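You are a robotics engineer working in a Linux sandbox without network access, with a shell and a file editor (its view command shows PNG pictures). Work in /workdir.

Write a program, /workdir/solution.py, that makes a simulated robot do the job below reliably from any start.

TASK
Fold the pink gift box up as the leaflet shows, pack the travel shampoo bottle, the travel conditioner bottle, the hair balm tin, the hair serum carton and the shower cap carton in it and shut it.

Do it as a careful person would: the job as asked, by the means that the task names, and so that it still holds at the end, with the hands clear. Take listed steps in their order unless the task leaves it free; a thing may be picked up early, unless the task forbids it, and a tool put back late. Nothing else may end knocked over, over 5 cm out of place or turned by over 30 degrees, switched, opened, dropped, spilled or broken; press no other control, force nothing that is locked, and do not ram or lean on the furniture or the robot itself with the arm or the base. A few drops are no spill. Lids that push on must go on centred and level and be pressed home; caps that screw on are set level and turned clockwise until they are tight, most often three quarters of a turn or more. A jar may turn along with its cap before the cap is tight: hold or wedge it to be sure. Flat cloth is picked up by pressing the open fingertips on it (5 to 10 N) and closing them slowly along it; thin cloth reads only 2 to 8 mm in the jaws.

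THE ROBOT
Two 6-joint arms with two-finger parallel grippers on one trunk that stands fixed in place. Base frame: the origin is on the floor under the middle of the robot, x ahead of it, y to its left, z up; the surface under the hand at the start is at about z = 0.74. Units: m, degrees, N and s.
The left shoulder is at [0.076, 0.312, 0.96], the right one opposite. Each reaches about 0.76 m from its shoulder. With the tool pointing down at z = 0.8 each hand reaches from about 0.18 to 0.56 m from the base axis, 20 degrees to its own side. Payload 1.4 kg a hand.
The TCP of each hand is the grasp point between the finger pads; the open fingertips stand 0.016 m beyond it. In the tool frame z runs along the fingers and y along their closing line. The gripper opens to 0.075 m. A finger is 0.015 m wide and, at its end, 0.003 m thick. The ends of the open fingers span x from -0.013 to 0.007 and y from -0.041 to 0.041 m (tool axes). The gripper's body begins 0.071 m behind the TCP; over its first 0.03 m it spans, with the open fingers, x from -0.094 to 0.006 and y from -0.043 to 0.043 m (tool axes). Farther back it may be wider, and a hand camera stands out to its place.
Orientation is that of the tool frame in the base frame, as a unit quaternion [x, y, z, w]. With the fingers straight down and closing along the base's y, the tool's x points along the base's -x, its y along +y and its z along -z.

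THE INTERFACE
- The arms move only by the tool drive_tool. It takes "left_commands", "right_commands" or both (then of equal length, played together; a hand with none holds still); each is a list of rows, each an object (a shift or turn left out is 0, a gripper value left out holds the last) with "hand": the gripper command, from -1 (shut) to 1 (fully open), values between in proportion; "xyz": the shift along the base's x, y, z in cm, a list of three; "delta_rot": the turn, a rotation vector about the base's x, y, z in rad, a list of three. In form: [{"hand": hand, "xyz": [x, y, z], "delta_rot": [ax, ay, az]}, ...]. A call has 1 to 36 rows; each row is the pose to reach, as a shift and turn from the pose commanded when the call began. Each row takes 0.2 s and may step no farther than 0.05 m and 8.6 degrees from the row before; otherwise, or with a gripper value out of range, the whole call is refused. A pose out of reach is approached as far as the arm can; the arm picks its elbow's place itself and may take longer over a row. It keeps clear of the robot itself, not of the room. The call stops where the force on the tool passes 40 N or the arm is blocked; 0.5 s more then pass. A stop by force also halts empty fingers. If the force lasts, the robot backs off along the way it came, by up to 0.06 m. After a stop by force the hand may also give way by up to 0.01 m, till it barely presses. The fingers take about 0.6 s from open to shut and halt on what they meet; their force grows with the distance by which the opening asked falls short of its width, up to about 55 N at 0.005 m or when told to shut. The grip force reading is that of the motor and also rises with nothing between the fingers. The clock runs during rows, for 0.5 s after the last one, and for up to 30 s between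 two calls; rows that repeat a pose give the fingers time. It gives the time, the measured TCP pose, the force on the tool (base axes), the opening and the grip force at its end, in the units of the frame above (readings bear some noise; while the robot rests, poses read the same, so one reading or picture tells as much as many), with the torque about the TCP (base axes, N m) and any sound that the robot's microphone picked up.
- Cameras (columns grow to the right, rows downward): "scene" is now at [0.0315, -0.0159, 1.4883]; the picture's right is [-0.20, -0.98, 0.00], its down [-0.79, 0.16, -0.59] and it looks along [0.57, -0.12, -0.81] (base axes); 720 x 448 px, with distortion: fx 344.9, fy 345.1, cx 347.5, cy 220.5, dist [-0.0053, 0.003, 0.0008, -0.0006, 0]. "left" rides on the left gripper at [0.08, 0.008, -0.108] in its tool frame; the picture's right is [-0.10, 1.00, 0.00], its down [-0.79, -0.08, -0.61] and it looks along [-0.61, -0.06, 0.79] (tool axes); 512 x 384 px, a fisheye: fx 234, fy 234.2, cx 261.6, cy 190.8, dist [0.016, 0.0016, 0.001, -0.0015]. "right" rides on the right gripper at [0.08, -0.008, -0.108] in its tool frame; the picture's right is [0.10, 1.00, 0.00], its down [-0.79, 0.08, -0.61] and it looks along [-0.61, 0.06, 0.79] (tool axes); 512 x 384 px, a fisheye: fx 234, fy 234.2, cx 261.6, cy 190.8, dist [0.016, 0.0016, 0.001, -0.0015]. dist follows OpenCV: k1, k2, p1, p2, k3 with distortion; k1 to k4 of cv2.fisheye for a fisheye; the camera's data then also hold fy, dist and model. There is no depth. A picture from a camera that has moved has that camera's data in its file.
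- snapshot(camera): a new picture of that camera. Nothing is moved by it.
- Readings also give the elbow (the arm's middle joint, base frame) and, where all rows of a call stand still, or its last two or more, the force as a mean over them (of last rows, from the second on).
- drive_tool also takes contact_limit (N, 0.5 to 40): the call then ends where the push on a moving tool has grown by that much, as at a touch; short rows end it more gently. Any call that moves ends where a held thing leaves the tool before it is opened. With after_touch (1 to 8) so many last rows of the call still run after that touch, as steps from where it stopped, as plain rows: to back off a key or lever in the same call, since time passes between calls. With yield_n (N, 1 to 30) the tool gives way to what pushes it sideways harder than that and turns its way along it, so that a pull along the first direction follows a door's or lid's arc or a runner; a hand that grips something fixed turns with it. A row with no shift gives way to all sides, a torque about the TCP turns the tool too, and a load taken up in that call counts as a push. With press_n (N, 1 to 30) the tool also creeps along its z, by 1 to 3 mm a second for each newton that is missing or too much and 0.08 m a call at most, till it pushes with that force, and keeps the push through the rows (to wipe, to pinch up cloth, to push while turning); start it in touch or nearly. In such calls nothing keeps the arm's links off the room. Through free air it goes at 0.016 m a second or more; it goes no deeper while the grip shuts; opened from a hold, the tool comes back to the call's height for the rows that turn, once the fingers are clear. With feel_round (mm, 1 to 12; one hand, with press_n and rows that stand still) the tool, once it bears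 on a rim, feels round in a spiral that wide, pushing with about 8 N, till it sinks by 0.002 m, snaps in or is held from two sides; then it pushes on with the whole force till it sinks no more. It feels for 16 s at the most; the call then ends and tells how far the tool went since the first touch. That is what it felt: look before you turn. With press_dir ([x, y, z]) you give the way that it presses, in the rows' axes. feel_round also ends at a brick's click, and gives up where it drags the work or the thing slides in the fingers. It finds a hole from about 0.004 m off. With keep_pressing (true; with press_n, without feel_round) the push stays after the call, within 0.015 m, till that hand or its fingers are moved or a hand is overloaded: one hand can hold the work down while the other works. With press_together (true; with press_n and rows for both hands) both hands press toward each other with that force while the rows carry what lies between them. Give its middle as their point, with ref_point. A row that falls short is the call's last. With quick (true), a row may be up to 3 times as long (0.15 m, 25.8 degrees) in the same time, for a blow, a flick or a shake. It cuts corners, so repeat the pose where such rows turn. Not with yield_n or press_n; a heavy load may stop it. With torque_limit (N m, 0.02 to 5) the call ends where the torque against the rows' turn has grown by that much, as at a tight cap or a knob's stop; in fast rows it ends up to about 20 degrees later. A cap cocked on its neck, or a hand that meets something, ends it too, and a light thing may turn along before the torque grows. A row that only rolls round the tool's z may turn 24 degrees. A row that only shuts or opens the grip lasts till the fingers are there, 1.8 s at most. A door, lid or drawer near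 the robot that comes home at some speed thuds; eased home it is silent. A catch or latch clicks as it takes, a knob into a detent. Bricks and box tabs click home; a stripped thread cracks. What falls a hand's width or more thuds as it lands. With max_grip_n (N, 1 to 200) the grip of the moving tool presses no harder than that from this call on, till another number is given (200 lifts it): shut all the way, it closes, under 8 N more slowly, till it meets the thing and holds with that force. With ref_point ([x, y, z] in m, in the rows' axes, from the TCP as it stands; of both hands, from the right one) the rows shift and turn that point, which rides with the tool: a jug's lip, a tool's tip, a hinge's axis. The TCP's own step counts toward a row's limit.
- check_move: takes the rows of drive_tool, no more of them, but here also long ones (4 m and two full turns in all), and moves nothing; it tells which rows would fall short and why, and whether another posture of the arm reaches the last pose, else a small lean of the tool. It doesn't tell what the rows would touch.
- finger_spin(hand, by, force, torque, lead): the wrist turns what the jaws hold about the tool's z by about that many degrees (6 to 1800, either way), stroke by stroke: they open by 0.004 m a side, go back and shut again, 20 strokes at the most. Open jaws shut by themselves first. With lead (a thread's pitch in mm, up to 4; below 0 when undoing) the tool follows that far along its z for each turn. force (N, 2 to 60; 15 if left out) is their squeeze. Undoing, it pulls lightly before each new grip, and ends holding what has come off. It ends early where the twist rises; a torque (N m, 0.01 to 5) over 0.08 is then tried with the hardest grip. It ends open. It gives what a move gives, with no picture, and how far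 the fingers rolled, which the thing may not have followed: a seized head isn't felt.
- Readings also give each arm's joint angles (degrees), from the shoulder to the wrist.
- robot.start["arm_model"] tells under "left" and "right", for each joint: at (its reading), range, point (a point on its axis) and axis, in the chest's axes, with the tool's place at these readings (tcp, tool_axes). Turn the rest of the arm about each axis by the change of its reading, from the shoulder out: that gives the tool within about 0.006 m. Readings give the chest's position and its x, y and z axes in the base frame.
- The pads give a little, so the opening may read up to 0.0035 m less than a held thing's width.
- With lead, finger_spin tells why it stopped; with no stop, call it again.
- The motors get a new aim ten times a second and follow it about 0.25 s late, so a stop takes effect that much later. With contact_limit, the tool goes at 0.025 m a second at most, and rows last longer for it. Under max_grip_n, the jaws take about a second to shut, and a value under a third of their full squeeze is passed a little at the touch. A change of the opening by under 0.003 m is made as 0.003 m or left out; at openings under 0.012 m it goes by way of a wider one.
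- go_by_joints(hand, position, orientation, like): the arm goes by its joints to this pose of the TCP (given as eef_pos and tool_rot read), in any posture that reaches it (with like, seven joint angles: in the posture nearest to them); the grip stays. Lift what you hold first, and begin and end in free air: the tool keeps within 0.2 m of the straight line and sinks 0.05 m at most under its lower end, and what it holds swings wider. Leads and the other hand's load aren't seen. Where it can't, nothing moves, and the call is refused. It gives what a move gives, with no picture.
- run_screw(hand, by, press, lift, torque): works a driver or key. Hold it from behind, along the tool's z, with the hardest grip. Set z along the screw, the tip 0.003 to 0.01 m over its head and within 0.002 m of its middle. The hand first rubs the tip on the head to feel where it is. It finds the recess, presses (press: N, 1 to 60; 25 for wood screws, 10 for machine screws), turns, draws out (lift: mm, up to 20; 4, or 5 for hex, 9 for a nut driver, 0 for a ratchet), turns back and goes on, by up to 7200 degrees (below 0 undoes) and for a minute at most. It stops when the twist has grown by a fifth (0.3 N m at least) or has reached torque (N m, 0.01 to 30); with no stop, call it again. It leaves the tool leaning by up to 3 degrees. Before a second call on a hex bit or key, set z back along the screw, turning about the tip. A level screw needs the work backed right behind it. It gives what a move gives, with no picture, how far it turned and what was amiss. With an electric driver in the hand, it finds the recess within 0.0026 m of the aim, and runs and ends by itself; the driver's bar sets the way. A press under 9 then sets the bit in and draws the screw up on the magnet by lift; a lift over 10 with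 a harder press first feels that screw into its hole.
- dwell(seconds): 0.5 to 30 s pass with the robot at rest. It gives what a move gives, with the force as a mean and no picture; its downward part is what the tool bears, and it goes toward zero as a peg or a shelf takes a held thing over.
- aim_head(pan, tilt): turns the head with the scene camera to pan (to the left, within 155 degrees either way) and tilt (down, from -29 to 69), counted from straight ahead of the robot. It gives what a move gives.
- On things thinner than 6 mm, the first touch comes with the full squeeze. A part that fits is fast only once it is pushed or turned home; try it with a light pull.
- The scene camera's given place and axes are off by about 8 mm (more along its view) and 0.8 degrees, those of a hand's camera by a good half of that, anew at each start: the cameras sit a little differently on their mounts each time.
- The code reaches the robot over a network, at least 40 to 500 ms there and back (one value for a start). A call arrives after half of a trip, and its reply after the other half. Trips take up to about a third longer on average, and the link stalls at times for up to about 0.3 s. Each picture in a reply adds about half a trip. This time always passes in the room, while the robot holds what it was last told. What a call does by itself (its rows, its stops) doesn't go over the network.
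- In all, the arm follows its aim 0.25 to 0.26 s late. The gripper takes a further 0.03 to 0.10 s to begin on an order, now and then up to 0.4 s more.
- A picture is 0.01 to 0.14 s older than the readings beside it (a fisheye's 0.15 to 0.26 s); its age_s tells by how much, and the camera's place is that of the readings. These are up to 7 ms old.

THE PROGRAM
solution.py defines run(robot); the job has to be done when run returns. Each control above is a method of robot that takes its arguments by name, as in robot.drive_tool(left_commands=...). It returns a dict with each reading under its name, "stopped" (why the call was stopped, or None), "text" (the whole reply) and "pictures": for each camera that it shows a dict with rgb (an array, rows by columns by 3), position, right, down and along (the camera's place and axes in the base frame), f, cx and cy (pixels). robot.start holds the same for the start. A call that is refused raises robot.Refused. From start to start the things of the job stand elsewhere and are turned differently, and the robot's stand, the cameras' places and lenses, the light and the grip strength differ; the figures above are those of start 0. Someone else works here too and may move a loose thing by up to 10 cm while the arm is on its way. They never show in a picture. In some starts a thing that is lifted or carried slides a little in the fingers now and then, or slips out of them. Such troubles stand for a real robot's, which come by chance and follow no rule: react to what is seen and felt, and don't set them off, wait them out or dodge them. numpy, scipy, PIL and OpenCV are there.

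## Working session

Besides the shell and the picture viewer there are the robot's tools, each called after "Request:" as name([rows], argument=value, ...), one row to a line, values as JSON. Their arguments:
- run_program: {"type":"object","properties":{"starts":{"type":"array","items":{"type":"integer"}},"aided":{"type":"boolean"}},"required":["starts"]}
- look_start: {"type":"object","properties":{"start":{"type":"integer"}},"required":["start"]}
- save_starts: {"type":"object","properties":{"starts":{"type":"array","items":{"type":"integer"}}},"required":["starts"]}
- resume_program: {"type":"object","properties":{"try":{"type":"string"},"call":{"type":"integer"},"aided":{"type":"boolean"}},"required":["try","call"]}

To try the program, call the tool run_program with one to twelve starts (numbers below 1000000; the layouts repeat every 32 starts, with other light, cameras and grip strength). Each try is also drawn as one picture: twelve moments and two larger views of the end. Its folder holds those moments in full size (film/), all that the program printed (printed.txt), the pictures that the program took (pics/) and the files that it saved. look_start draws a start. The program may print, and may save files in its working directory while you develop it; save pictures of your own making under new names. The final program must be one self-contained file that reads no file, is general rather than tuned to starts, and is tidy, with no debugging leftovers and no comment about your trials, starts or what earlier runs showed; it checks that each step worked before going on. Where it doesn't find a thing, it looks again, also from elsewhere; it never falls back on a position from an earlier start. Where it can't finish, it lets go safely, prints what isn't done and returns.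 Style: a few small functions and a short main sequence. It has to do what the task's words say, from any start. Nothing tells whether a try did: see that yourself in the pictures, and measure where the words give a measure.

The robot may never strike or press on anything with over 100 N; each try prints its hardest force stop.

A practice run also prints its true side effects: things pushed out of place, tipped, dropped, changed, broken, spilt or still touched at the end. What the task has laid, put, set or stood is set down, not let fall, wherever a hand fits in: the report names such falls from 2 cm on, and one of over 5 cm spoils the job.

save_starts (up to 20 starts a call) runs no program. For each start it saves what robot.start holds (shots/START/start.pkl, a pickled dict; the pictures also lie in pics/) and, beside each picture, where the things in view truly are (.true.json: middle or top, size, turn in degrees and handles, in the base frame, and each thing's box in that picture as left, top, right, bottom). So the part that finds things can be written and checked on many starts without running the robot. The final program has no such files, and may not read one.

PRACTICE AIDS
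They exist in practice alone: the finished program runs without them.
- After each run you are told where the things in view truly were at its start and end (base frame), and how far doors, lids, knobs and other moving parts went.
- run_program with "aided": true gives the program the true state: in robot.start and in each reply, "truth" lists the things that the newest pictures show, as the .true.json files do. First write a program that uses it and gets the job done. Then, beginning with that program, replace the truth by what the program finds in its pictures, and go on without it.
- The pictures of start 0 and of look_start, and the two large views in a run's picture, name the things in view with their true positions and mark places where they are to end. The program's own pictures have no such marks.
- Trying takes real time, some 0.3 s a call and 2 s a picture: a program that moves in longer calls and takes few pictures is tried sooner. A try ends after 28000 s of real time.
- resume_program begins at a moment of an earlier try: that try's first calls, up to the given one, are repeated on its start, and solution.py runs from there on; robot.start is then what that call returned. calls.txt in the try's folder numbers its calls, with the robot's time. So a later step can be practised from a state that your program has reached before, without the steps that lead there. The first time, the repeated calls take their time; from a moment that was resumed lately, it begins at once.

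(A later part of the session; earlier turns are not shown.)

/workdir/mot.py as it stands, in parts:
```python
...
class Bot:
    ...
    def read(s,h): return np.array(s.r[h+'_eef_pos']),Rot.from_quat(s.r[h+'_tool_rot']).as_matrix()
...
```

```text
truly, at the end (base frame, m): pink gift box middle [0.409, 0.002, 0.741], turned 176.0 degrees; travel shampoo bottle middle [0.434, -0.051, 0.753], turned -4.0 degrees; pink gift box inside top [0.409, 0.001, 0.743], turned 176.0 degrees; travel conditioner bottle middle [0.44, -0.004, 0.753], turned 176.0 degrees; hair serum carton middle [0.447, 0.044, 0.753], turned -4.0 degrees; shower cap carton middle [0.369, 0.047, 0.752], turned -4.0 degrees; red switch cap middle [0.5, -0.685, 0.747], turned -90.0 degrees; copper heater coil middle [0.625, -0.685, 0.774], turned -90.0 degrees
truly, parts that move: pink gift box right side turns from 90 (shut) to 0 (open) degrees: 0 at the start, -0.1 to 143.3 on the way, 89.6 at the end; pink gift box right back ear turns from 90 (shut) to 0 (open) degrees: 0 at the start, -15 to 166.5 on the way, 89.5 at the end; pink gift box right front ear turns from 90 (shut) to 0 (open) degrees: -0 at the start, -14.7 to 155.2 on the way, 89.6 at the end; pink gift box back wall turns from 90 (shut) to 0 (open) degrees: -0 at the start, -0.1 to 90.6 on the way, 87.7 at the end; pink gift box front wall turns from 90 (shut) to 0 (open) degrees: -0 at the start, -0 to 90.7 on the way, 89.5 at the end; pink gift box wall top turns from 90 (shut) to 0 (open) degrees: -0 at the start, -0 to 97.9 on the way, 79.7 at the end; pink gift box inner wall turns from 90 (shut) to 0 (open) degrees: -0 at the start, -0 to 108.3 on the way, 99.3 at the end; pink gift box right lid wing turns from 90 (shut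) to 0 (open) degrees: 0 at the start, 0 to 172 on the way, 98.8 at the end

start 110: the program ran to its end; ended at 978 s after 478 calls; force stops 0; side effects: none; picture: runs/093_start110/film.png
truly, at the start (base frame, m): pink gift box middle [0.409, -0.271, 0.741], turned 148.0 degrees; travel shampoo bottle middle [0.418, 0.202, 0.75], turned 23.0 degrees; pink gift box inside top [0.408, -0.272, 0.743], turned 148.0 degrees; travel conditioner bottle middle [0.32, -0.002, 0.75], turned 92.0 degrees; hair balm tin middle [0.556, 0.166, 0.75], turned 41.0 degrees; hair serum carton middle [0.406, -0.007, 0.75], turned -168.0 degrees; shower cap carton middle [0.644, 0.03, 0.749], turned 20.0 degrees; pink gift box right side middle [0.31, -0.209, 0.741], turned to 0.0 degrees (shut 90.0, open 0.0); pink gift box right front ear middle [0.37, -0.114, 0.741], turned to -0.0 degrees (shut 90.0, open 0.0); pink gift box right back ear middle [0.252, -0.303, 0.741], turned to 0.0 degrees (shut 90.0, open 0.0); pink gift box front wall middle [0.468, -0.177, 0.741], turned to -0.0 degrees (shut 90.0, open 0.0); pink gift box wall top middle [0.482, -0.153, 0.741], turned to -0.0 degrees (shut 90.0, open 0.0); pink gift box back wall middle [0.35, -0.365, 0.741], turned to -0.0 degrees (shut 90.0, open 0.0); pink gift box inner wall middle [0.497, -0.13, 0.741], turned to 0.0 degrees (shut 90.0, open 0.0); pink gift box right lid wing middle [0.202, -0.402, 0.741], turned to 0.0 degrees (shut 90.0, open 0.0); pink gift box left side middle [0.507, -0.333, 0.741], turned to 0.0 degrees (shut 90.0, open 0.0)
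truly, at the end (base frame, m): pink gift box middle [0.388, -0.005, 0.741], turned 175.0 degrees; travel shampoo bottle middle [0.413, -0.058, 0.753], turned -4.0 degrees; pink gift box inside top [0.388, -0.006, 0.743], turned 175.0 degrees; travel conditioner bottle middle [0.419, -0.01, 0.753], turned 176.0 degrees; shower cap carton middle [0.349, 0.036, 0.752], turned -3.0 degrees; red switch cap middle [0.45, -0.685, 0.747], turned -90.0 degrees; blue switch cap middle [0.42, -0.75, 0.747], turned -90.0 degrees; copper heater coil middle [0.575, -0.685, 0.774], turned -90.0 degrees; hairdryer fan motor middle [0.525, -0.765, 0.772], turned -90.0 degrees
truly, parts that move: pink gift box right side turns from 90 (shut) to 0 (open) degrees: 0 at the start, -0.1 to 143.2 on the way, 89.5 at the end; pink gift box right front ear turns from 90 (shut) to 0 (open) degrees: -0 at the start, -19.1 to 156.3 on the way, 89.6 at the end; pink gift box right back ear turns from 90 (shut) to 0 (open) degrees: 0 at the start, -19.1 to 167.2 on the way, 89.5 at the end; pink gift box front wall turns from 90 (shut) to 0 (open) degrees: -0 at the start, -0.2 to 90.8 on the way, 89.5 at the end; pink gift box wall top turns from 90 (shut) to 0 (open) degrees: -0 at the start, -0 to 97.8 on the way, 80.5 at the end; pink gift box back wall turns from 90 (shut) to 0 (open) degrees: -0 at the start, -0.1 to 90.5 on the way, 88.6 at the end; pink gift box inner wall turns from 90 (shut) to 0 (open) degrees: 0 at the start, 0 to 103 on the way, 98.6 at the end; pink gift box right lid wing turns from 90 (shut) to 0 (open) degrees: 0 at the start, 0 to 172 on the way, 98.9 at the end

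start 111: the program ran to its end; ended at 900 s after 438 calls; force stops 0; side effects: none; picture: runs/093_start111/film.png
truly, at the start (base frame, m): pink gift box middle [0.514, -0.231, 0.741], turned 172.0 degrees; travel shampoo bottle middle [0.668, 0.043, 0.75], turned -154.0 degrees; pink gift box inside top [0.514, -0.232, 0.743], turned 172.0 degrees; travel conditioner bottle middle [0.603, 0.182, 0.75], turned 174.0 degrees; hair balm tin middle [0.426, 0.183, 0.75], turned 86.0 degrees; hair serum carton middle [0.527, 0.093, 0.75], turned 117.0 degrees; shower cap carton middle [0.41, 0.052, 0.749], turned -159.0 degrees; pink gift box right front ear middle [0.416, -0.102, 0.741], turned to -0.0 degrees (shut 90.0, open 0.0); pink gift box right side middle [0.4, -0.213, 0.741], turned to 0.0 degrees (shut 90.0, open 0.0); pink gift box right back ear middle [0.384, -0.323, 0.741], turned to 0.0 degrees (shut 90.0, open 0.0); pink gift box front wall middle [0.531, -0.12, 0.741], turned to -0.0 degrees (shut 90.0, open 0.0); pink gift box wall top middle [0.535, -0.093, 0.741], turned to -0.0 degrees (shut 90.0, open 0.0); pink gift box inner wall middle [0.539, -0.066, 0.741], turned to -0.0 degrees (shut 90.0, open 0.0); pink gift box back wall middle [0.498, -0.341, 0.741], turned to -0.0 degrees (shut 90.0, open 0.0); pink gift box right lid wing middle [0.377, -0.433, 0.741], turned to 0.0 degrees (shut 90.0, open 0.0); pink gift box left front ear middle [0.646, -0.136, 0.741], turned to -0.0 degrees (shut 90.0, open 0.0)
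truly, at the end (base frame, m): pink gift box middle [0.388, 0.004, 0.741], turned 174.0 degrees; pink gift box inside top [0.388, 0.002, 0.743], turned 174.0 degrees; travel conditioner bottle middle [0.414, -0.003, 0.753], turned 174.0 degrees; red switch cap middle [0.5, -0.635, 0.747], turned -90.0 degrees; blue switch cap middle [0.47, -0.7, 0.747], turned -90.0 degrees; hairdryer fan motor middle [0.575, -0.715, 0.772], turned -90.0 degrees; copper heater coil middle [0.625, -0.635, 0.774], turned -90.0 degrees
truly, parts that move: pink gift box right front ear turns from 90 (shut) to 0 (open) degrees: -0 at the start, -12.7 to 157.2 on the way, 89.6 at the end; pink gift box right side turns from 90 (shut) to 0 (open) degrees: 0 at the start, -0.1 to 142.3 on the way, 90.2 at the end; pink gift box right back ear turns from 90 (shut) to 0 (open) degrees: 0 at the start, -12.9 to 166 on the way, 89.5 at the end; pink gift box front wall turns from 90 (shut) to 0 (open) degrees: -0 at the start, -0.1 to 90.7 on the way, 89.5 at the end; pink gift box wall top turns from 90 (shut) to 0 (open) degrees: -0 at the start, -0 to 97.5 on the way, 78.6 at the end; pink gift box inner wall turns from 90 (shut) to 0 (open) degrees: -0 at the start, -0 to 110.4 on the way, 100.4 at the end; pink gift box back wall turns from 90 (shut) to 0 (open) degrees: -0 at the start, -0.1 to 90.5 on the way, 87.6 at the end; pink gift box right lid wing turns from 90 (shut) to 0 (open) degrees: 0 at the start, 0 to 172 on the way, 99.2 at the end

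start 112: the program ran to its end; ended at 806 s after 423 calls; force stops 0; side effects: none; picture: runs/093_start112/film.png
truly, at the start (base frame, m): pink gift box middle [0.504, -0.108, 0.741], turned 160.0 degrees; travel shampoo bottle middle [0.458, 0.319, 0.75], turned 10.0 degrees; pink gift box inside top [0.503, -0.109, 0.743], turned 160.0 degrees; travel conditioner bottle middle [0.701, 0.22, 0.75], turned -111.0 degrees; hair balm tin middle [0.391, 0.143, 0.75], turned -99.0 degrees; hair serum carton middle [0.622, 0.255, 0.75], turned -64.0 degrees; shower cap carton middle [0.594, 0.388, 0.749], turned 41.0 degrees; pink gift box right side middle [0.395, -0.068, 0.741], turned to 0.0 degrees (shut 90.0, open 0.0); pink gift box right back ear middle [0.357, -0.172, 0.741], turned to 0.0 degrees (shut 90.0, open 0.0); pink gift box right front ear middle [0.433, 0.037, 0.741], turned to -0.0 degrees (shut 90.0, open 0.0); pink gift box back wall middle [0.466, -0.212, 0.741], turned to -0.0 degrees (shut 90.0, open 0.0); pink gift box right lid wing middle [0.329, -0.279, 0.741], turned to 0.0 degrees (shut 90.0, open 0.0); pink gift box front wall middle [0.542, -0.003, 0.741], turned to -0.0 degrees (shut 90.0, open 0.0); pink gift box wall top middle [0.551, 0.023, 0.741], turned to -0.0 degrees (shut 90.0, open 0.0); pink gift box lid middle [0.43, -0.312, 0.741], turned to 0.0 degrees (shut 90.0, open 0.0); pink gift box inner wall middle [0.561, 0.049, 0.741], turned to 0.0 degrees (shut 90.0, open 0.0)
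truly, at the end (base frame, m): pink gift box middle [0.397, 0.002, 0.741], turned 175.0 degrees; pink gift box inside top [0.397, 0.001, 0.743], turned 175.0 degrees; travel conditioner bottle middle [0.425, -0.005, 0.753], turned 175.0 degrees; blue switch cap middle [0.47, -0.55, 0.747], turned -90.0 degrees; red switch cap middle [0.5, -0.485, 0.747], turned -90.0 degrees; teal hairdryer housing middle [0.474, -0.711, 0.767], turned -86.0 degrees; hairdryer fan motor middle [0.575, -0.565, 0.772], turned -90.0 degrees; copper heater coil middle [0.625, -0.485, 0.774], turned -90.0 degrees
truly, parts that move: pink gift box right side turns from 90 (shut) to 0 (open) degrees: 0 at the start, -0.1 to 142.1 on the way, 89.5 at the end; pink gift box right back ear turns from 90 (shut) to 0 (open) degrees: 0 at the start, -16.1 to 165.6 on the way, 89.5 at the end; pink gift box right front ear turns from 90 (shut) to 0 (open) degrees: -0 at the start, -16.2 to 154.8 on the way, 89.6 at the end; pink gift box back wall turns from 90 (shut) to 0 (open) degrees: -0 at the start, -0.1 to 90.5 on the way, 88.2 at the end; pink gift box right lid wing turns from 90 (shut) to 0 (open) degrees: 0 at the start, 0 to 172 on the way, 98.7 at the end; pink gift box front wall turns from 90 (shut) to 0 (open) degrees: -0 at the start, -0.1 to 90.8 on the way, 89.5 at the end; pink gift box wall top turns from 90 (shut) to 0 (open) degrees: -0 at the start, -0 to 97.1 on the way, 79.7 at the end; pink gift box lid turns from 90 (shut) to 0 (open) degrees: 0 at the start, -0.9 to 93.8 on the way, 93.8 at the end

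start 113: the program ran to its end; ended at 971 s after 446 calls; force stops 0; side effects: none; picture: runs/093_start113/film.png
truly, at the start (base frame, m): pink gift box middle [0.484, -0.224, 0.741], turned 172.0 degrees; travel shampoo bottle middle [0.48, 0.018, 0.75], turned -31.0 degrees; pink gift box inside top [0.484, -0.225, 0.743], turned 172.0 degrees; travel conditioner bottle middle [0.528, 0.264, 0.75], turned -114.0 degrees; hair balm tin middle [0.515, 0.145, 0.75], turned 138.0 degrees; hair serum carton middle [0.632, 0.093, 0.75], turned 8.0 degrees; shower cap carton middle [0.257, 0.07, 0.749], turned -82.0 degrees; pink gift box right front ear middle [0.384, -0.097, 0.741], turned to -0.0 degrees (shut 90.0, open 0.0); pink gift box right side middle [0.369, -0.208, 0.741], turned to 0.0 degrees (shut 90.0, open 0.0); pink gift box front wall middle [0.499, -0.113, 0.741], turned to -0.0 degrees (shut 90.0, open 0.0); pink gift box wall top middle [0.503, -0.086, 0.741], turned to -0.0 degrees (shut 90.0, open 0.0); pink gift box inner wall middle [0.506, -0.059, 0.741], turned to 0.0 degrees (shut 90.0, open 0.0); pink gift box right back ear middle [0.354, -0.318, 0.741], turned to 0.0 degrees (shut 90.0, open 0.0); pink gift box back wall middle [0.469, -0.334, 0.741], turned to -0.0 degrees (shut 90.0, open 0.0); pink gift box left front ear middle [0.614, -0.128, 0.741], turned to -0.0 degrees (shut 90.0, open 0.0); pink gift box left side middle [0.599, -0.239, 0.741], turned to 0.0 degrees (shut 90.0, open 0.0)
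truly, at the end (base frame, m): pink gift box middle [0.398, -0.005, 0.741], turned 176.0 degrees; pink gift box inside top [0.398, -0.007, 0.743], turned 176.0 degrees; travel conditioner bottle middle [0.427, -0.011, 0.753], turned 176.0 degrees; hair serum carton middle [0.435, 0.038, 0.753], turned -4.0 degrees; shower cap carton middle [0.359, 0.038, 0.752], turned -4.0 degrees; red switch cap middle [0.45, -0.635, 0.747], turned -90.0 degrees; blue switch cap middle [0.42, -0.7, 0.747], turned -90.0 degrees; copper heater coil middle [0.575, -0.635, 0.774], turned -90.0 degrees; hairdryer fan motor middle [0.525, -0.715, 0.772], turned -90.0 degrees; teal hairdryer housing middle [0.424, -0.861, 0.767], turned -86.0 degrees
truly, parts that move: pink gift box right front ear turns from 90 (shut) to 0 (open) degrees: -0 at the start, -15.9 to 157.2 on the way, 89.6 at the end; pink gift box right side turns from 90 (shut) to 0 (open) degrees: 0 at the start, -0.1 to 142 on the way, 89.6 at the end; pink gift box front wall turns from 90 (shut) to 0 (open) degrees: -0 at the start, -0 to 90.8 on the way, 89.5 at the end; pink gift box wall top turns from 90 (shut) to 0 (open) degrees: -0 at the start, -0.2 to 97.2 on the way, 80.8 at the end; pink gift box inner wall turns from 90 (shut) to 0 (open) degrees: 0 at the start, 0 to 109 on the way, 98.3 at the end; pink gift box right back ear turns from 90 (shut) to 0 (open) degrees: 0 at the start, -15.9 to 168.6 on the way, 89.6 at the end; pink gift box back wall turns from 90 (shut) to 0 (open) degrees: -0 at the start, -0.1 to 90.5 on the way, 88.2 at the end; pink gift box left front ear turns from 90 (shut) to 0 (open) degrees: -0 at the start, -12.3 to 151.9 on the way, 89.6 at the end

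start 114: the program ran to its end; ended at 816 s after 436 calls; force stops 0; side effects: none; picture: runs/093_start114/film.png
truly, at the start (base frame, m): pink gift box middle [0.5, -0.284, 0.741], turned -164.0 degrees; travel shampoo bottle middle [0.322, -0.051, 0.75], turned 116.0 degrees; pink gift box inside top [0.501, -0.285, 0.743], turned -164.0 degrees; travel conditioner bottle middle [0.611, 0.124, 0.75], turned 144.0 degrees; hair balm tin middle [0.478, 0.197, 0.75], turned 111.0 degrees; hair serum carton middle [0.585, 0.035, 0.75], turned 2.0 degrees; shower cap carton middle [0.387, 0.123, 0.749], turned -111.0 degrees; pink gift box right front ear middle [0.357, -0.209, 0.741], turned to -0.0 degrees (shut 90.0, open 0.0); pink gift box inner wall middle [0.453, -0.124, 0.741], turned to -0.0 degrees (shut 90.0, open 0.0); pink gift box wall top middle [0.461, -0.15, 0.741], turned to -0.0 degrees (shut 90.0, open 0.0); pink gift box front wall middle [0.469, -0.177, 0.741], turned to -0.0 degrees (shut 90.0, open 0.0); pink gift box right side middle [0.389, -0.317, 0.741], turned to 0.0 degrees (shut 90.0, open 0.0); pink gift box left front ear middle [0.58, -0.143, 0.741], turned to -0.0 degrees (shut 90.0, open 0.0); pink gift box right back ear middle [0.421, -0.423, 0.741], turned to 0.0 degrees (shut 90.0, open 0.0); pink gift box left side middle [0.612, -0.251, 0.741], turned to 0.0 degrees (shut 90.0, open 0.0); pink gift box back wall middle [0.532, -0.391, 0.741], turned to -0.0 degrees (shut 90.0, open 0.0)
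truly, at the end (base frame, m): pink gift box middle [0.404, 0.003, 0.741], turned 174.0 degrees; travel shampoo bottle middle [0.429, -0.048, 0.753], turned 174.0 degrees; pink gift box inside top [0.404, 0.002, 0.743], turned 174.0 degrees; travel conditioner bottle middle [0.434, -0.003, 0.753], turned 175.0 degrees; hair balm tin middle [0.354, -0.023, 0.753], turned 110.0 degrees; hair serum carton middle [0.443, 0.045, 0.753], turned -5.0 degrees; shower cap carton middle [0.366, 0.049, 0.752], turned -5.0 degrees; red switch cap middle [0.45, -0.685, 0.747], turned -90.0 degrees; blue switch cap middle [0.42, -0.75, 0.747], turned -90.0 degrees; copper heater coil middle [0.575, -0.685, 0.774], turned -90.0 degrees; hairdryer fan motor middle [0.525, -0.765, 0.772], turned -90.0 degrees
truly, parts that move: pink gift box right front ear turns from 90 (shut) to 0 (open) degrees: -0 at the start, -13.6 to 155.8 on the way, 89.6 at the end; pink gift box inner wall turns from 90 (shut) to 0 (open) degrees: -0 at the start, -0 to 108.8 on the way, 97.6 at the end; pink gift box wall top turns from 90 (shut) to 0 (open) degrees: -0 at the start, -0 to 97 on the way, 81.5 at the end; pink gift box front wall turns from 90 (shut) to 0 (open) degrees: -0 at the start, -0.1 to 90.7 on the way, 89.5 at the end; pink gift box right side turns from 90 (shut) to 0 (open) degrees: 0 at the start, -0.1 to 142.7 on the way, 89.6 at the end; pink gift box left front ear turns from 90 (shut) to 0 (open) degrees: -0 at the start, -11.8 to 150.4 on the way, 89.6 at the end; pink gift box right back ear turns from 90 (shut) to 0 (open) degrees: 0 at the start, -13.8 to 167.7 on the way, 89.5 at the end; pink gift box left side turns from 90 (shut) to 0 (open) degrees: 0 at the start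, 0 to 141.9 on the way, 89.6 at the end

start 115: the program ran to its end; ended at 907 s after 415 calls; force stops 0; side effects: none; picture: runs/093_start115/film.png
truly, at the start (base frame, m): pink gift box middle [0.49, -0.18, 0.741], turned 164.0 degrees; travel shampoo bottle middle [0.31, 0.213, 0.75], turned -133.0 degrees; pink gift box inside top [0.49, -0.182, 0.743], turned 164.0 degrees; travel conditioner bottle middle [0.501, 0.088, 0.75], turned -84.0 degrees; hair balm tin middle [0.451, 0.305, 0.75], turned 131.0 degrees; hair serum carton middle [0.384, 0.073, 0.75], turned -89.0 degrees; shower cap carton middle [0.616, 0.204, 0.749], turned 163.0 degrees; pink gift box right side middle [0.379, -0.148, 0.741], turned to 0.0 degrees (shut 90.0, open 0.0); pink gift box right front ear middle [0.41, -0.04, 0.741], turned to -0.0 degrees (shut 90.0, open 0.0); pink gift box right back ear middle [0.348, -0.254, 0.741], turned to 0.0 degrees (shut 90.0, open 0.0); pink gift box front wall middle [0.521, -0.073, 0.741], turned to -0.0 degrees (shut 90.0, open 0.0); pink gift box inner wall middle [0.536, -0.02, 0.741], turned to -0.0 degrees (shut 90.0, open 0.0); pink gift box wall top middle [0.529, -0.046, 0.741], turned to -0.0 degrees (shut 90.0, open 0.0); pink gift box back wall middle [0.46, -0.287, 0.741], turned to -0.0 degrees (shut 90.0, open 0.0); pink gift box right lid wing middle [0.328, -0.363, 0.741], turned to 0.0 degrees (shut 90.0, open 0.0); pink gift box lid middle [0.43, -0.389, 0.741], turned to 0.0 degrees (shut 90.0, open 0.0)
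truly, at the end (base frame, m): pink gift box middle [0.409, 0.002, 0.741], turned 176.0 degrees; travel shampoo bottle middle [0.433, -0.049, 0.753], turned -4.0 degrees; pink gift box inside top [0.409, 0.0, 0.743], turned 176.0 degrees; travel conditioner bottle middle [0.436, -0.003, 0.753], turned -4.0 degrees; hair balm tin middle [0.36, -0.025, 0.753], turned 131.0 degrees; hair serum carton middle [0.445, 0.045, 0.753], turned -4.0 degrees; shower cap carton middle [0.369, 0.042, 0.752], turned 176.0 degrees; red switch cap middle [0.45, -0.635, 0.747], turned -90.0 degrees; copper heater coil middle [0.575, -0.635, 0.774], turned -90.0 degrees; hairdryer fan motor middle [0.525, -0.715, 0.772], turned -90.0 degrees; teal hairdryer housing middle [0.424, -0.861, 0.767], turned -86.0 degrees
truly, parts that move: pink gift box right side turns from 90 (shut) to 0 (open) degrees: 0 at the start, -0.1 to 142.6 on the way, 89.6 at the end; pink gift box right front ear turns from 90 (shut) to 0 (open) degrees: -0 at the start, -17.5 to 155.6 on the way, 89.6 at the end; pink gift box right back ear turns from 90 (shut) to 0 (open) degrees: 0 at the start, -17.5 to 166.5 on the way, 90 at the end; pink gift box front wall turns from 90 (shut) to 0 (open) degrees: -0 at the start, -0.1 to 90.8 on the way, 89.5 at the end; pink gift box inner wall turns from 90 (shut) to 0 (open) degrees: -0 at the start, -0 to 109.3 on the way, 98.9 at the end; pink gift box wall top turns from 90 (shut) to 0 (open) degrees: -0 at the start, -0.4 to 97.2 on the way, 80.2 at the end; pink gift box back wall turns from 90 (shut) to 0 (open) degrees: -0 at the start, -0.2 to 90.5 on the way, 87.6 at the end; pink gift box right lid wing turns from 90 (shut) to 0 (open) degrees: 0 at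 the start, 0 to 172 on the way, 99 at the end

start 116: the program ran to its end; ended at 874 s after 447 calls; force stops 0; side effects: none; picture: runs/093_start116/film.png
truly, at the start (base frame, m): pink gift box middle [0.503, -0.195, 0.741], turned 172.0 degrees; travel shampoo bottle middle [0.489, 0.103, 0.75], turned 112.0 degrees; pink gift box inside top [0.503, -0.196, 0.743], turned 172.0 degrees; travel conditioner bottle middle [0.321, 0.002, 0.75], turned 42.0 degrees; hair balm tin middle [0.404, 0.168, 0.75], turned 123.0 degrees; hair serum carton middle [0.546, 0.285, 0.75], turned -47.0 degrees; shower cap carton middle [0.595, 0.122, 0.749], turned -99.0 degrees; pink gift box right side middle [0.388, -0.178, 0.741], turned to 0.0 degrees (shut 90.0, open 0.0); pink gift box right front ear middle [0.405, -0.066, 0.741], turned to -0.0 degrees (shut 90.0, open 0.0); pink gift box right back ear middle [0.372, -0.287, 0.741], turned to 0.0 degrees (shut 90.0, open 0.0); pink gift box front wall middle [0.519, -0.084, 0.741], turned to -0.0 degrees (shut 90.0, open 0.0); pink gift box wall top middle [0.523, -0.057, 0.741], turned to -0.0 degrees (shut 90.0, open 0.0); pink gift box inner wall middle [0.527, -0.03, 0.741], turned to 0.0 degrees (shut 90.0, open 0.0); pink gift box back wall middle [0.487, -0.305, 0.741], turned to -0.0 degrees (shut 90.0, open 0.0); pink gift box right lid wing middle [0.366, -0.397, 0.741], turned to 0.0 degrees (shut 90.0, open 0.0); pink gift box left side middle [0.618, -0.211, 0.741], turned to 0.0 degrees (shut 90.0, open 0.0)
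truly, at the end (base frame, m): pink gift box middle [0.408, 0.001, 0.741], turned 175.0 degrees; travel shampoo bottle middle [0.433, -0.054, 0.753], turned 175.0 degrees; pink gift box inside top [0.408, -0.001, 0.743], turned 175.0 degrees; travel conditioner bottle middle [0.438, -0.004, 0.753], turned 174.0 degrees; hair balm tin middle [0.356, -0.025, 0.753], turned 124.0 degrees; hair serum carton middle [0.446, 0.041, 0.753], turned -5.0 degrees; red switch cap middle [0.45, -0.635, 0.747], turned -90.0 degrees; blue switch cap middle [0.42, -0.7, 0.747], turned -90.0 degrees; copper heater coil middle [0.575, -0.635, 0.774], turned -90.0 degrees; hairdryer fan motor middle [0.525, -0.715, 0.772], turned -90.0 degrees; teal hairdryer housing middle [0.424, -0.861, 0.767], turned -86.0 degrees
truly, parts that move: pink gift box right side turns from 90 (shut) to 0 (open) degrees: 0 at the start, -0.1 to 142.9 on the way, 90 at the end; pink gift box right front ear turns from 90 (shut) to 0 (open) degrees: -0 at the start, -18.3 to 153.7 on the way, 89.6 at the end; pink gift box right back ear turns from 90 (shut) to 0 (open) degrees: 0 at the start, -18.3 to 168.6 on the way, 89.5 at the end; pink gift box front wall turns from 90 (shut) to 0 (open) degrees: -0 at the start, -0 to 90.7 on the way, 89.5 at the end; pink gift box wall top turns from 90 (shut) to 0 (open) degrees: -0 at the start, -0.2 to 98.1 on the way, 79.3 at the end; pink gift box inner wall turns from 90 (shut) to 0 (open) degrees: 0 at the start, 0 to 109.4 on the way, 99.7 at the end; pink gift box back wall turns from 90 (shut) to 0 (open) degrees: -0 at the start, -0.1 to 90.5 on the way, 87.6 at the end; pink gift box right lid wing turns from 90 (shut) to 0 (open) degrees: 0 at the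 start, 0 to 172 on the way, 99.3 at the end

start 131: the program ran to its end; ended at 779 s after 417 calls; force stops 0; side effects: none; picture: runs/093_start131/film.png
truly, at the start (base frame, m): pink gift box middle [0.466, -0.191, 0.741], turned -169.0 degrees; travel shampoo bottle middle [0.433, 0.159, 0.75], turned -39.0 degrees; pink gift box inside top [0.467, -0.192, 0.743], turned -169.0 degrees; travel conditioner bottle middle [0.256, 0.093, 0.75], turned -95.0 degrees; hair balm tin middle [0.319, 0.217, 0.75], turned -7.0 degrees; hair serum carton middle [0.606, 0.055, 0.75], turned -70.0 degrees; shower cap carton middle [0.56, 0.261, 0.749], turned 174.0 degrees; pink gift box right front ear middle [0.331, -0.103, 0.741], turned to -0.0 degrees (shut 90.0, open 0.0); pink gift box right side middle [0.352, -0.213, 0.741], turned to 0.0 degrees (shut 90.0, open 0.0); pink gift box front wall middle [0.445, -0.082, 0.741], turned to -0.0 degrees (shut 90.0, open 0.0); pink gift box wall top middle [0.439, -0.054, 0.741], turned to -0.0 degrees (shut 90.0, open 0.0); pink gift box inner wall middle [0.434, -0.027, 0.741], turned to -0.0 degrees (shut 90.0, open 0.0); pink gift box right back ear middle [0.374, -0.322, 0.741], turned to 0.0 degrees (shut 90.0, open 0.0); pink gift box left front ear middle [0.558, -0.058, 0.741], turned to -0.0 degrees (shut 90.0, open 0.0); pink gift box back wall middle [0.488, -0.3, 0.741], turned to -0.0 degrees (shut 90.0, open 0.0); pink gift box left side middle [0.58, -0.168, 0.741], turned to 0.0 degrees (shut 90.0, open 0.0)
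truly, at the end (base frame, m): pink gift box middle [0.402, -0.002, 0.741], turned 174.0 degrees; travel shampoo bottle middle [0.425, -0.055, 0.753], turned -5.0 degrees; pink gift box inside top [0.401, -0.003, 0.743], turned 174.0 degrees; travel conditioner bottle middle [0.432, -0.007, 0.753], turned 175.0 degrees; hair serum carton middle [0.438, 0.04, 0.753], turned -6.0 degrees; shower cap carton middle [0.365, 0.042, 0.752], turned 174.0 degrees; red switch cap middle [0.45, -0.585, 0.747], turned -90.0 degrees; blue switch cap middle [0.42, -0.65, 0.747], turned -90.0 degrees; hairdryer fan motor middle [0.525, -0.665, 0.772], turned -90.0 degrees; copper heater coil middle [0.575, -0.585, 0.774], turned -90.0 degrees; teal hairdryer housing middle [0.424, -0.811, 0.767], turned -86.0 degrees; white lint filter middle [0.625, -0.665, 0.751], turned -90.0 degrees
truly, parts that move: pink gift box right front ear turns from 90 (shut) to 0 (open) degrees: -0 at the start, -18.1 to 155.2 on the way, 89.6 at the end; pink gift box right side turns from 90 (shut) to 0 (open) degrees: 0 at the start, -0.1 to 142.8 on the way, 89.6 at the end; pink gift box front wall turns from 90 (shut) to 0 (open) degrees: -0 at the start, -0 to 90.7 on the way, 89.5 at the end; pink gift box wall top turns from 90 (shut) to 0 (open) degrees: -0 at the start, -0.3 to 96.7 on the way, 79.9 at the end; pink gift box inner wall turns from 90 (shut) to 0 (open) degrees: -0 at the start, -0 to 104 on the way, 99.2 at the end; pink gift box right back ear turns from 90 (shut) to 0 (open) degrees: 0 at the start, -18.1 to 166.5 on the way, 90.4 at the end; pink gift box left front ear turns from 90 (shut) to 0 (open) degrees: -0 at the start, -11.9 to 156.4 on the way, 89.6 at the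 end; pink gift box back wall turns from 90 (shut) to 0 (open) degrees: -0 at the start, -2.1 to 90.6 on the way, 88.3 at the end
```

```bash
cd /workdir; cmp solution.py old/final_093.py && echo same; python3 - <<'E'
import glob,os,numpy as np
from PIL import Image, ImageDraw
runs=sorted(glob.glob('runs/093_start*'))
A=Image.new('RGB',(1600,1200)); B=Image.new('RGB',(1600,1200))
def crop(f):
    im=Image.open(f).convert('RGB'); a=np.asarray(im).astype(float)
    sub=a[170:330,230:400]; m=(sub[...,0]>1.22*sub[...,1])&(sub[...,2]>.95*sub[...,1])
    ys,xs=np.nonzero(m); cx,cy=(int(np.median(xs))+230,int(np.median(ys))+170) if len(xs) else (340,250)
    return im.crop((cx-75,cy-75,cx+75,cy+75)).resize((400,400),Image.LANCZOS)
for k,d in enumerate(runs):
    fs=sorted(glob.glob(d+'/pics/*.png')); sc=[f for f in fs if f.endswith('_scene.png')]
    num=lambda f:int(os.path.basename(f).split('_')[0])
    pairs=[b for a,b in zip(sc,sc[1:]) if num(b)==num(a)+1]
    for sheet,f in ((A,sc[-1]),(B,pairs[-2])):
        im=crop(f); ImageDraw.Draw(im).text((4,4),d[-3:]+' '+os.path.basename(f),fill='yellow'); sheet.paste(im,(k%4*400,k//4*400))
    s=''.join(os.path.basename(f).split('_')[1][0] for f in fs)
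    print(d[-3:],repr(open(d+'/printed.txt').read()),s[-62:])
A.save('tmp/a.png'); B.save('tmp/b.png')
E
```

```text
same
106 '' rrrssssssssssssssssssssssssslssslssslssslsssllllllllllssssssss
107 '' rrrrrrssssssssssssssssssssssssslssslssslsssllllsssllllssssssss
108 '' lsrrrrrrrrrssssssssssssssssssssssssslssslssslssslsssllssssssss
109 '' rrrrrrrrsssssssssssssssssssssssssslssslssslssslsssllllssssssss
110 '' sssssssssssssssssslsllllslssslsllllslssllllslssslssslsssssssss
111 '' rrrrrrrssssssssssssssssssssssssslssslssslsslllssslssslssssssss
112 '' rrrssssssssssssssssssssssssssslssslssslllsssllssslllllssssssss
113 '' rrrrrrrrssssssssssssssssssssssssslssslssslssslssslssslssssssss
114 '' srrrrrrrrrssssssssssssssssssssssssslssslssslssslssslllssssssss
115 '' rrrrrsssssssssssssssssssssssssssslssslssslssslssslllllssssssss
116 '' rrrrssssssssssssssssssssssssssslsslsslssslssslssslssslssssssss
131 '' rrrrrrrrssssssssssssssssssssssssslsssllssslsslssslssslssssssss
```

View /workdir/tmp/a.png

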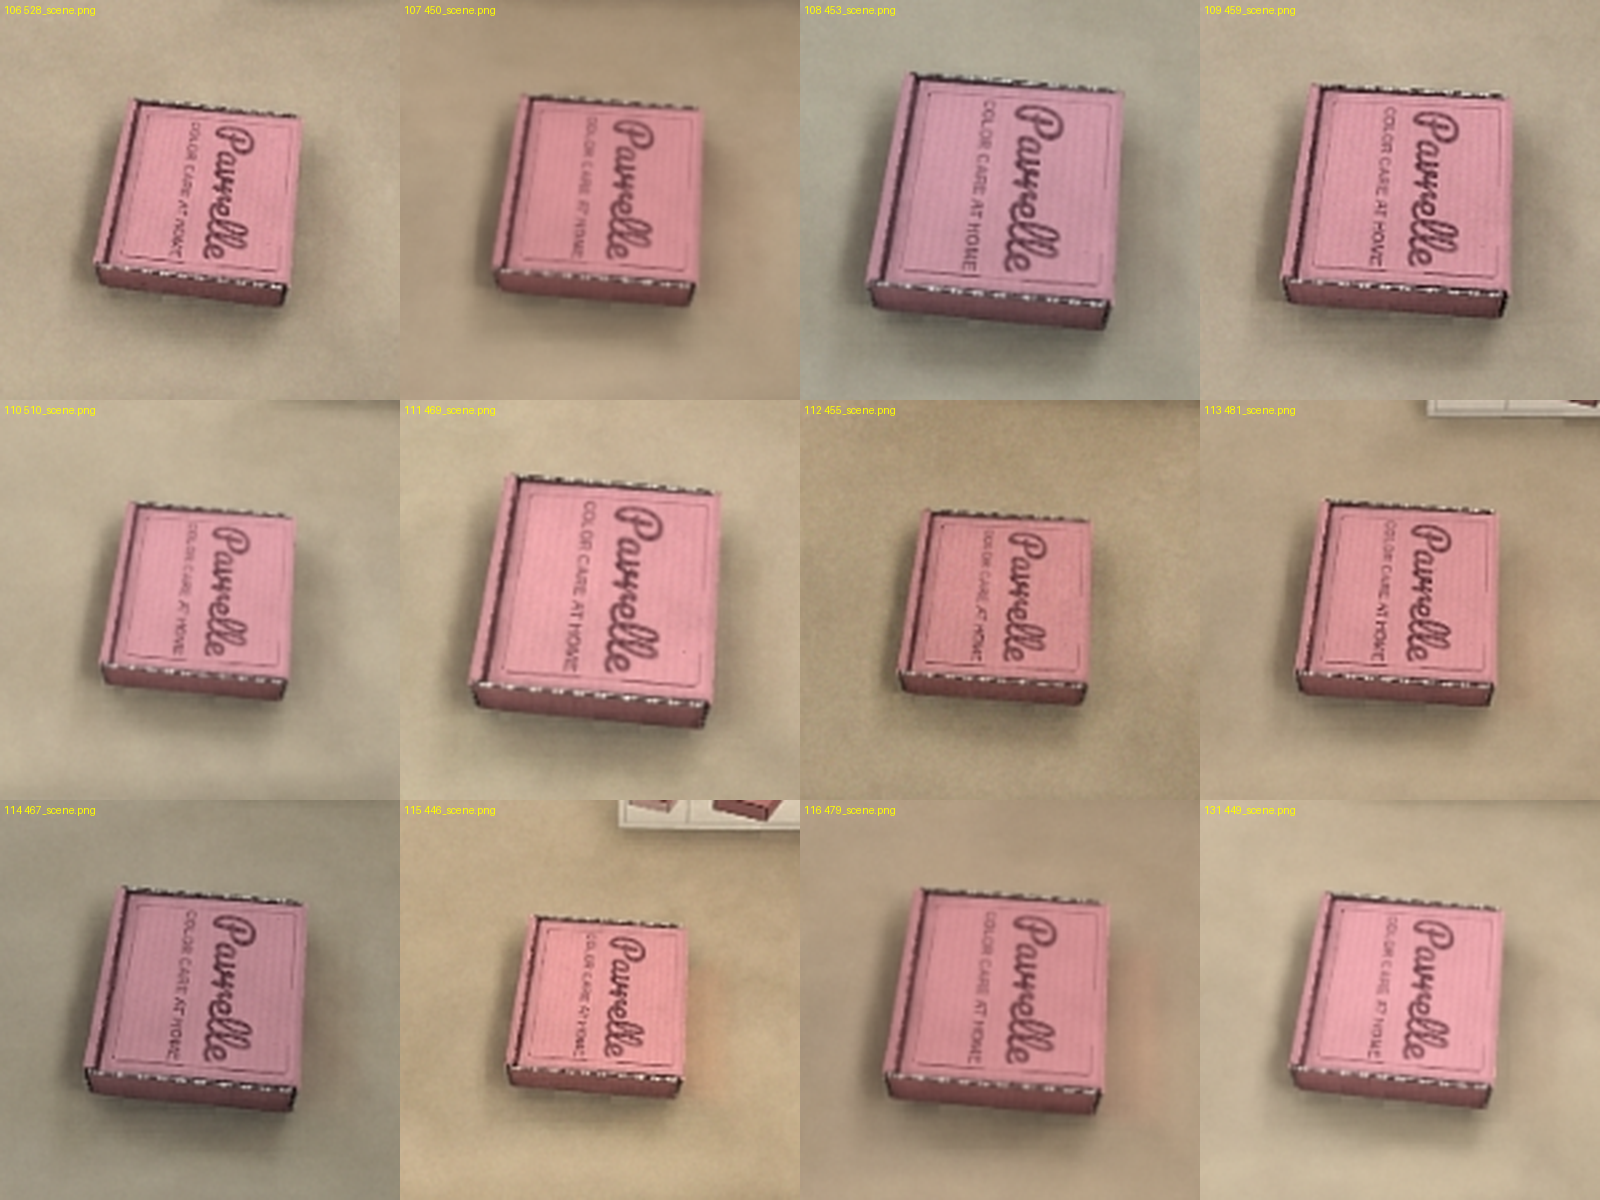

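View /workdir/tmp/b.png

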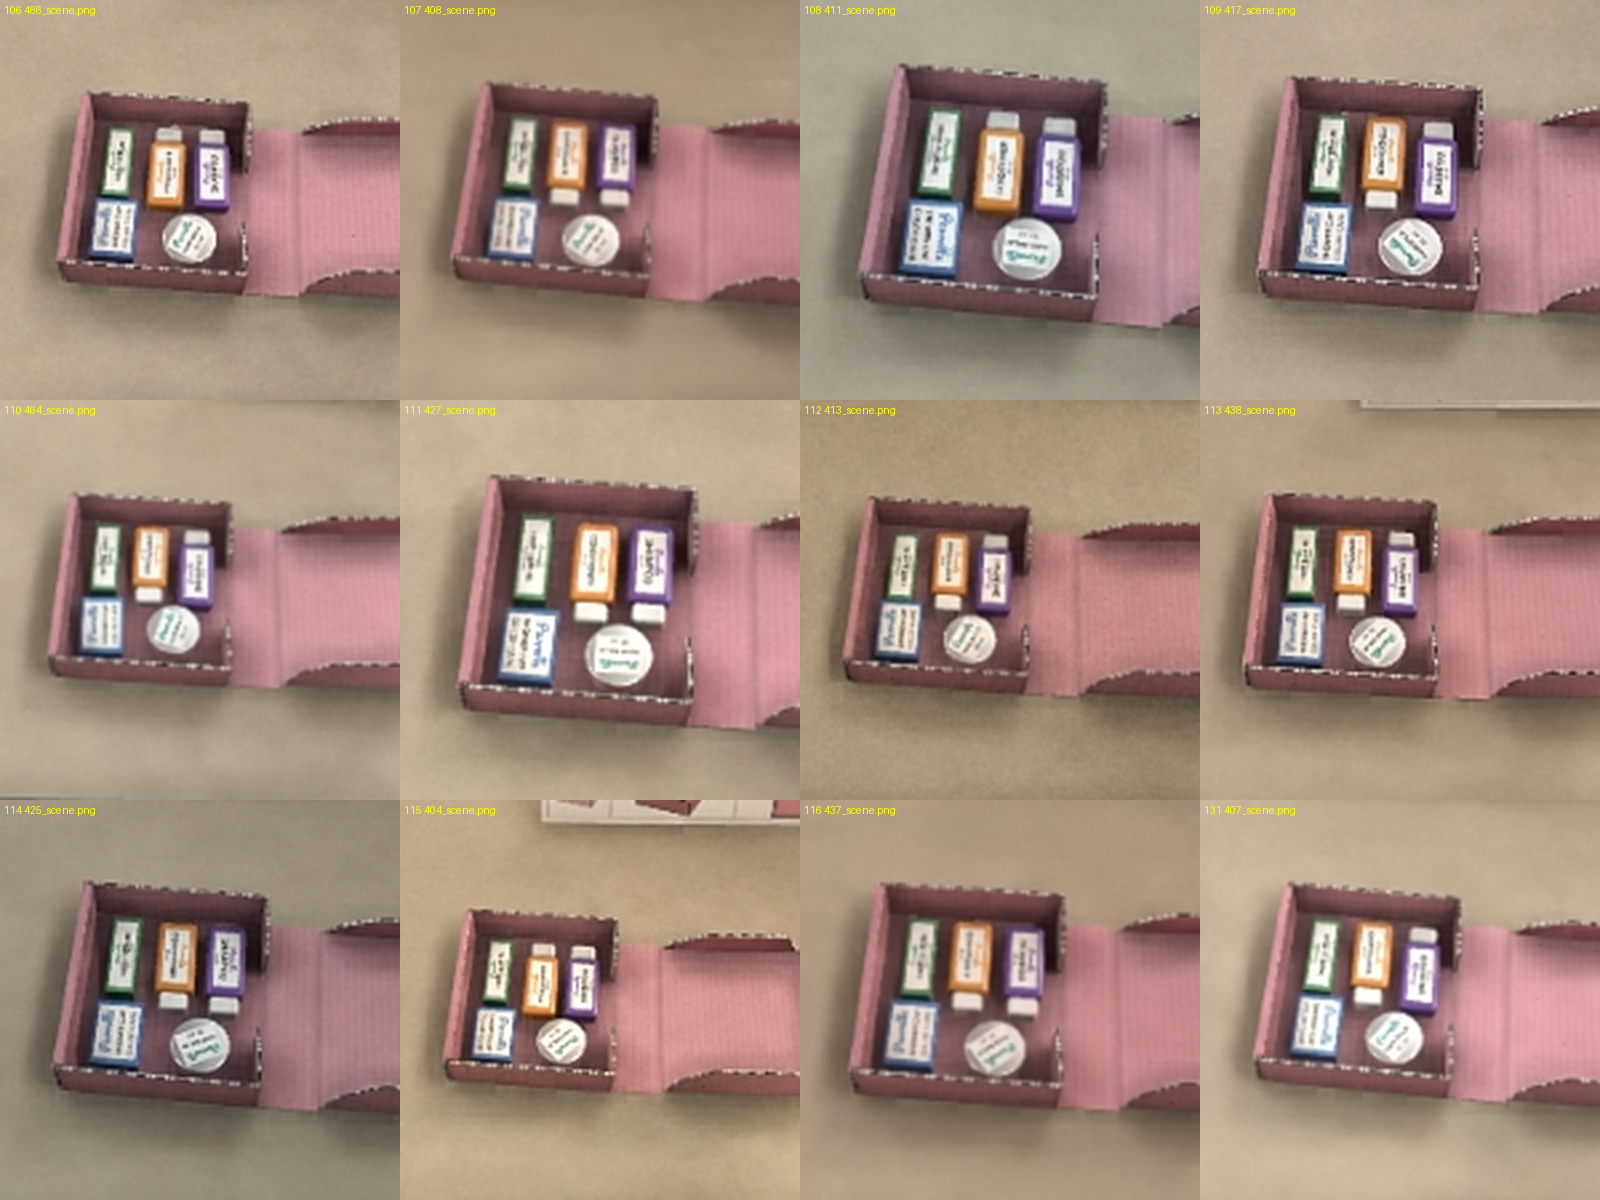

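```bash
cd /workdir; cat tmp/packsheet.py; python3 - <<'E'
import glob,os,re
from PIL import Image, ImageDraw
rows=[]
for s in (110,113,116,131):
    fs=sorted(glob.glob(f'runs/093_start{s}/pics/*.png')); k=''.join(os.path.basename(f).split('_')[1][0] for f in fs)
    i0=[m.end() for m in re.finditer('s{20,}',k)][-1]
    sel=[fs[i0-2]]+[fs[m.end()-1] if len(m.group(1))<5 else fs[m.start(1)+2] for m in re.finditer('l+(s+)',k) if m.start()>=i0]
    rows.append((s,sel)); print(s,[os.path.basename(f) for f in sel])
n=max(len(r[1]) for r in rows); W,H=310,210; per=5
lines=sum(-(-len(r[1])//per) for r in rows)
S=Image.new('RGB',(W*per,H*lines)); y=0
for s,sel in rows:
    for j,f in enumerate(sel):
        im=Image.open(f).convert('RGB').crop((110,120,110+W,120+H)); ImageDraw.Draw(im).text((3,3),f'{s} {os.path.basename(f)[:3]}',fill='yellow'); S.paste(im,(j%per*W,(y+j//per)*H))
    y+=-(-len(sel)//per)
S.save('tmp/a.png'); print(S.size)
E
for s in 106 107 108 109 110 111 112 113 114 115 116 131; do python3 - <<E
import glob,os,re
fs=sorted(glob.glob('runs/093_start$s/pics/*.png')); k=''.join(os.path.basename(f).split('_')[1][0] for f in fs)
print($s,re.sub(r'(.)\1{3,}',lambda m:m.group(1)+'{%d}'%len(m.group(0)),k))
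E
done
```

```text
import sys, glob
from PIL import Image, ImageDraw
run,s=sys.argv[1],sys.argv[2]
fs=sorted(glob.glob(f'runs/{run}_start{s}/pics/*.png'))
k=[f.split('_')[-1][0] for f in fs]
last_r=max(i for i,c in enumerate(k) if c=='r')
first=min(i for i,c in enumerate(k) if c=='l' and i>last_r)
sel=fs[first-1:-5]
ims=[]
for f in sel:
    im=Image.open(f).convert('RGB')
    if 'scene' in f: im=im.crop((170,110,430,305)).resize((240,180),Image.LANCZOS)
    else: im=im.resize((240,180),Image.LANCZOS)
    ImageDraw.Draw(im).text((3,3),f.split('/')[-1][:5],fill=(255,0,0)); ims.append(im)
n=8; out=Image.new('RGB',(240*n,180*((len(ims)+n-1)//n)))
for i,im in enumerate(ims): out.paste(im,((i%n)*240,(i//n)*180))
out.save(sys.argv[3])
110 ['354_scene.png', '365_scene.png', '374_scene.png', '387_scene.png', '395_scene.png', '404_scene.png', '416_scene.png', '425_scene.png', '438_scene.png', '451_scene.png', '464_scene.png']
113 ['359_scene.png', '373_scene.png', '386_scene.png', '399_scene.png', '412_scene.png', '425_scene.png', '438_scene.png']
116 ['353_scene.png', '363_scene.png', '372_scene.png', '385_scene.png', '398_scene.png', '411_scene.png', '424_scene.png', '437_scene.png']
131 ['330_scene.png', '344_scene.png', '359_scene.png', '368_scene.png', '381_scene.png', '394_scene.png', '407_scene.png']
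(1550, 1890)
106 lrssl{5}sr{4}sslslslllsllls{8}l{7}sr{9}s{25}lssslssslssslsssl{10}s{8}
107 lrssl{5}sr{4}sslsls{6}l{7}sr{9}s{25}lssslssslsssl{4}sssl{4}s{8}
108 lrssl{5}sr{4}sslslslsls{6}l{7}sr{9}s{25}lssslssslssslssslls{8}
109 lrssl{5}sr{4}sslslsllls{6}l{7}sr{9}s{26}lssslssslssslsssl{4}s{8}
110 lrssl{5}sr{4}sslslslsllls{8}l{7}sr{9}s{26}lsl{4}slssslsl{4}slssl{4}slssslsssls{9}
111 lrssl{5}sr{4}sslslsl{4}s{6}l{7}sr{9}s{25}lssslssslsslllssslsssls{8}
112 lrssl{5}sr{4}ssls{4}l{7}sr{9}s{27}lssslssslllsssllsssl{5}s{8}
113 lrssl{5}sr{4}sslslslslsllls{4}l{7}sr{9}s{25}lssslssslssslssslsssls{8}
114 lrssl{5}sr{4}sslslslsllls{8}l{7}sr{9}s{25}lssslssslssslsssllls{8}
115 lrssl{5}sr{4}sslsls{4}l{7}sr{9}s{28}lssslssslssslsssl{5}s{8}
116 lrssl{5}sr{4}sslslsllsllls{4}l{7}sr{9}s{27}lsslsslssslssslssslsssls{8}
131 lrssl{5}sr{4}sslslsllls{4}l{7}sr{9}s{25}lsssllssslsslssslsssls{8}
```

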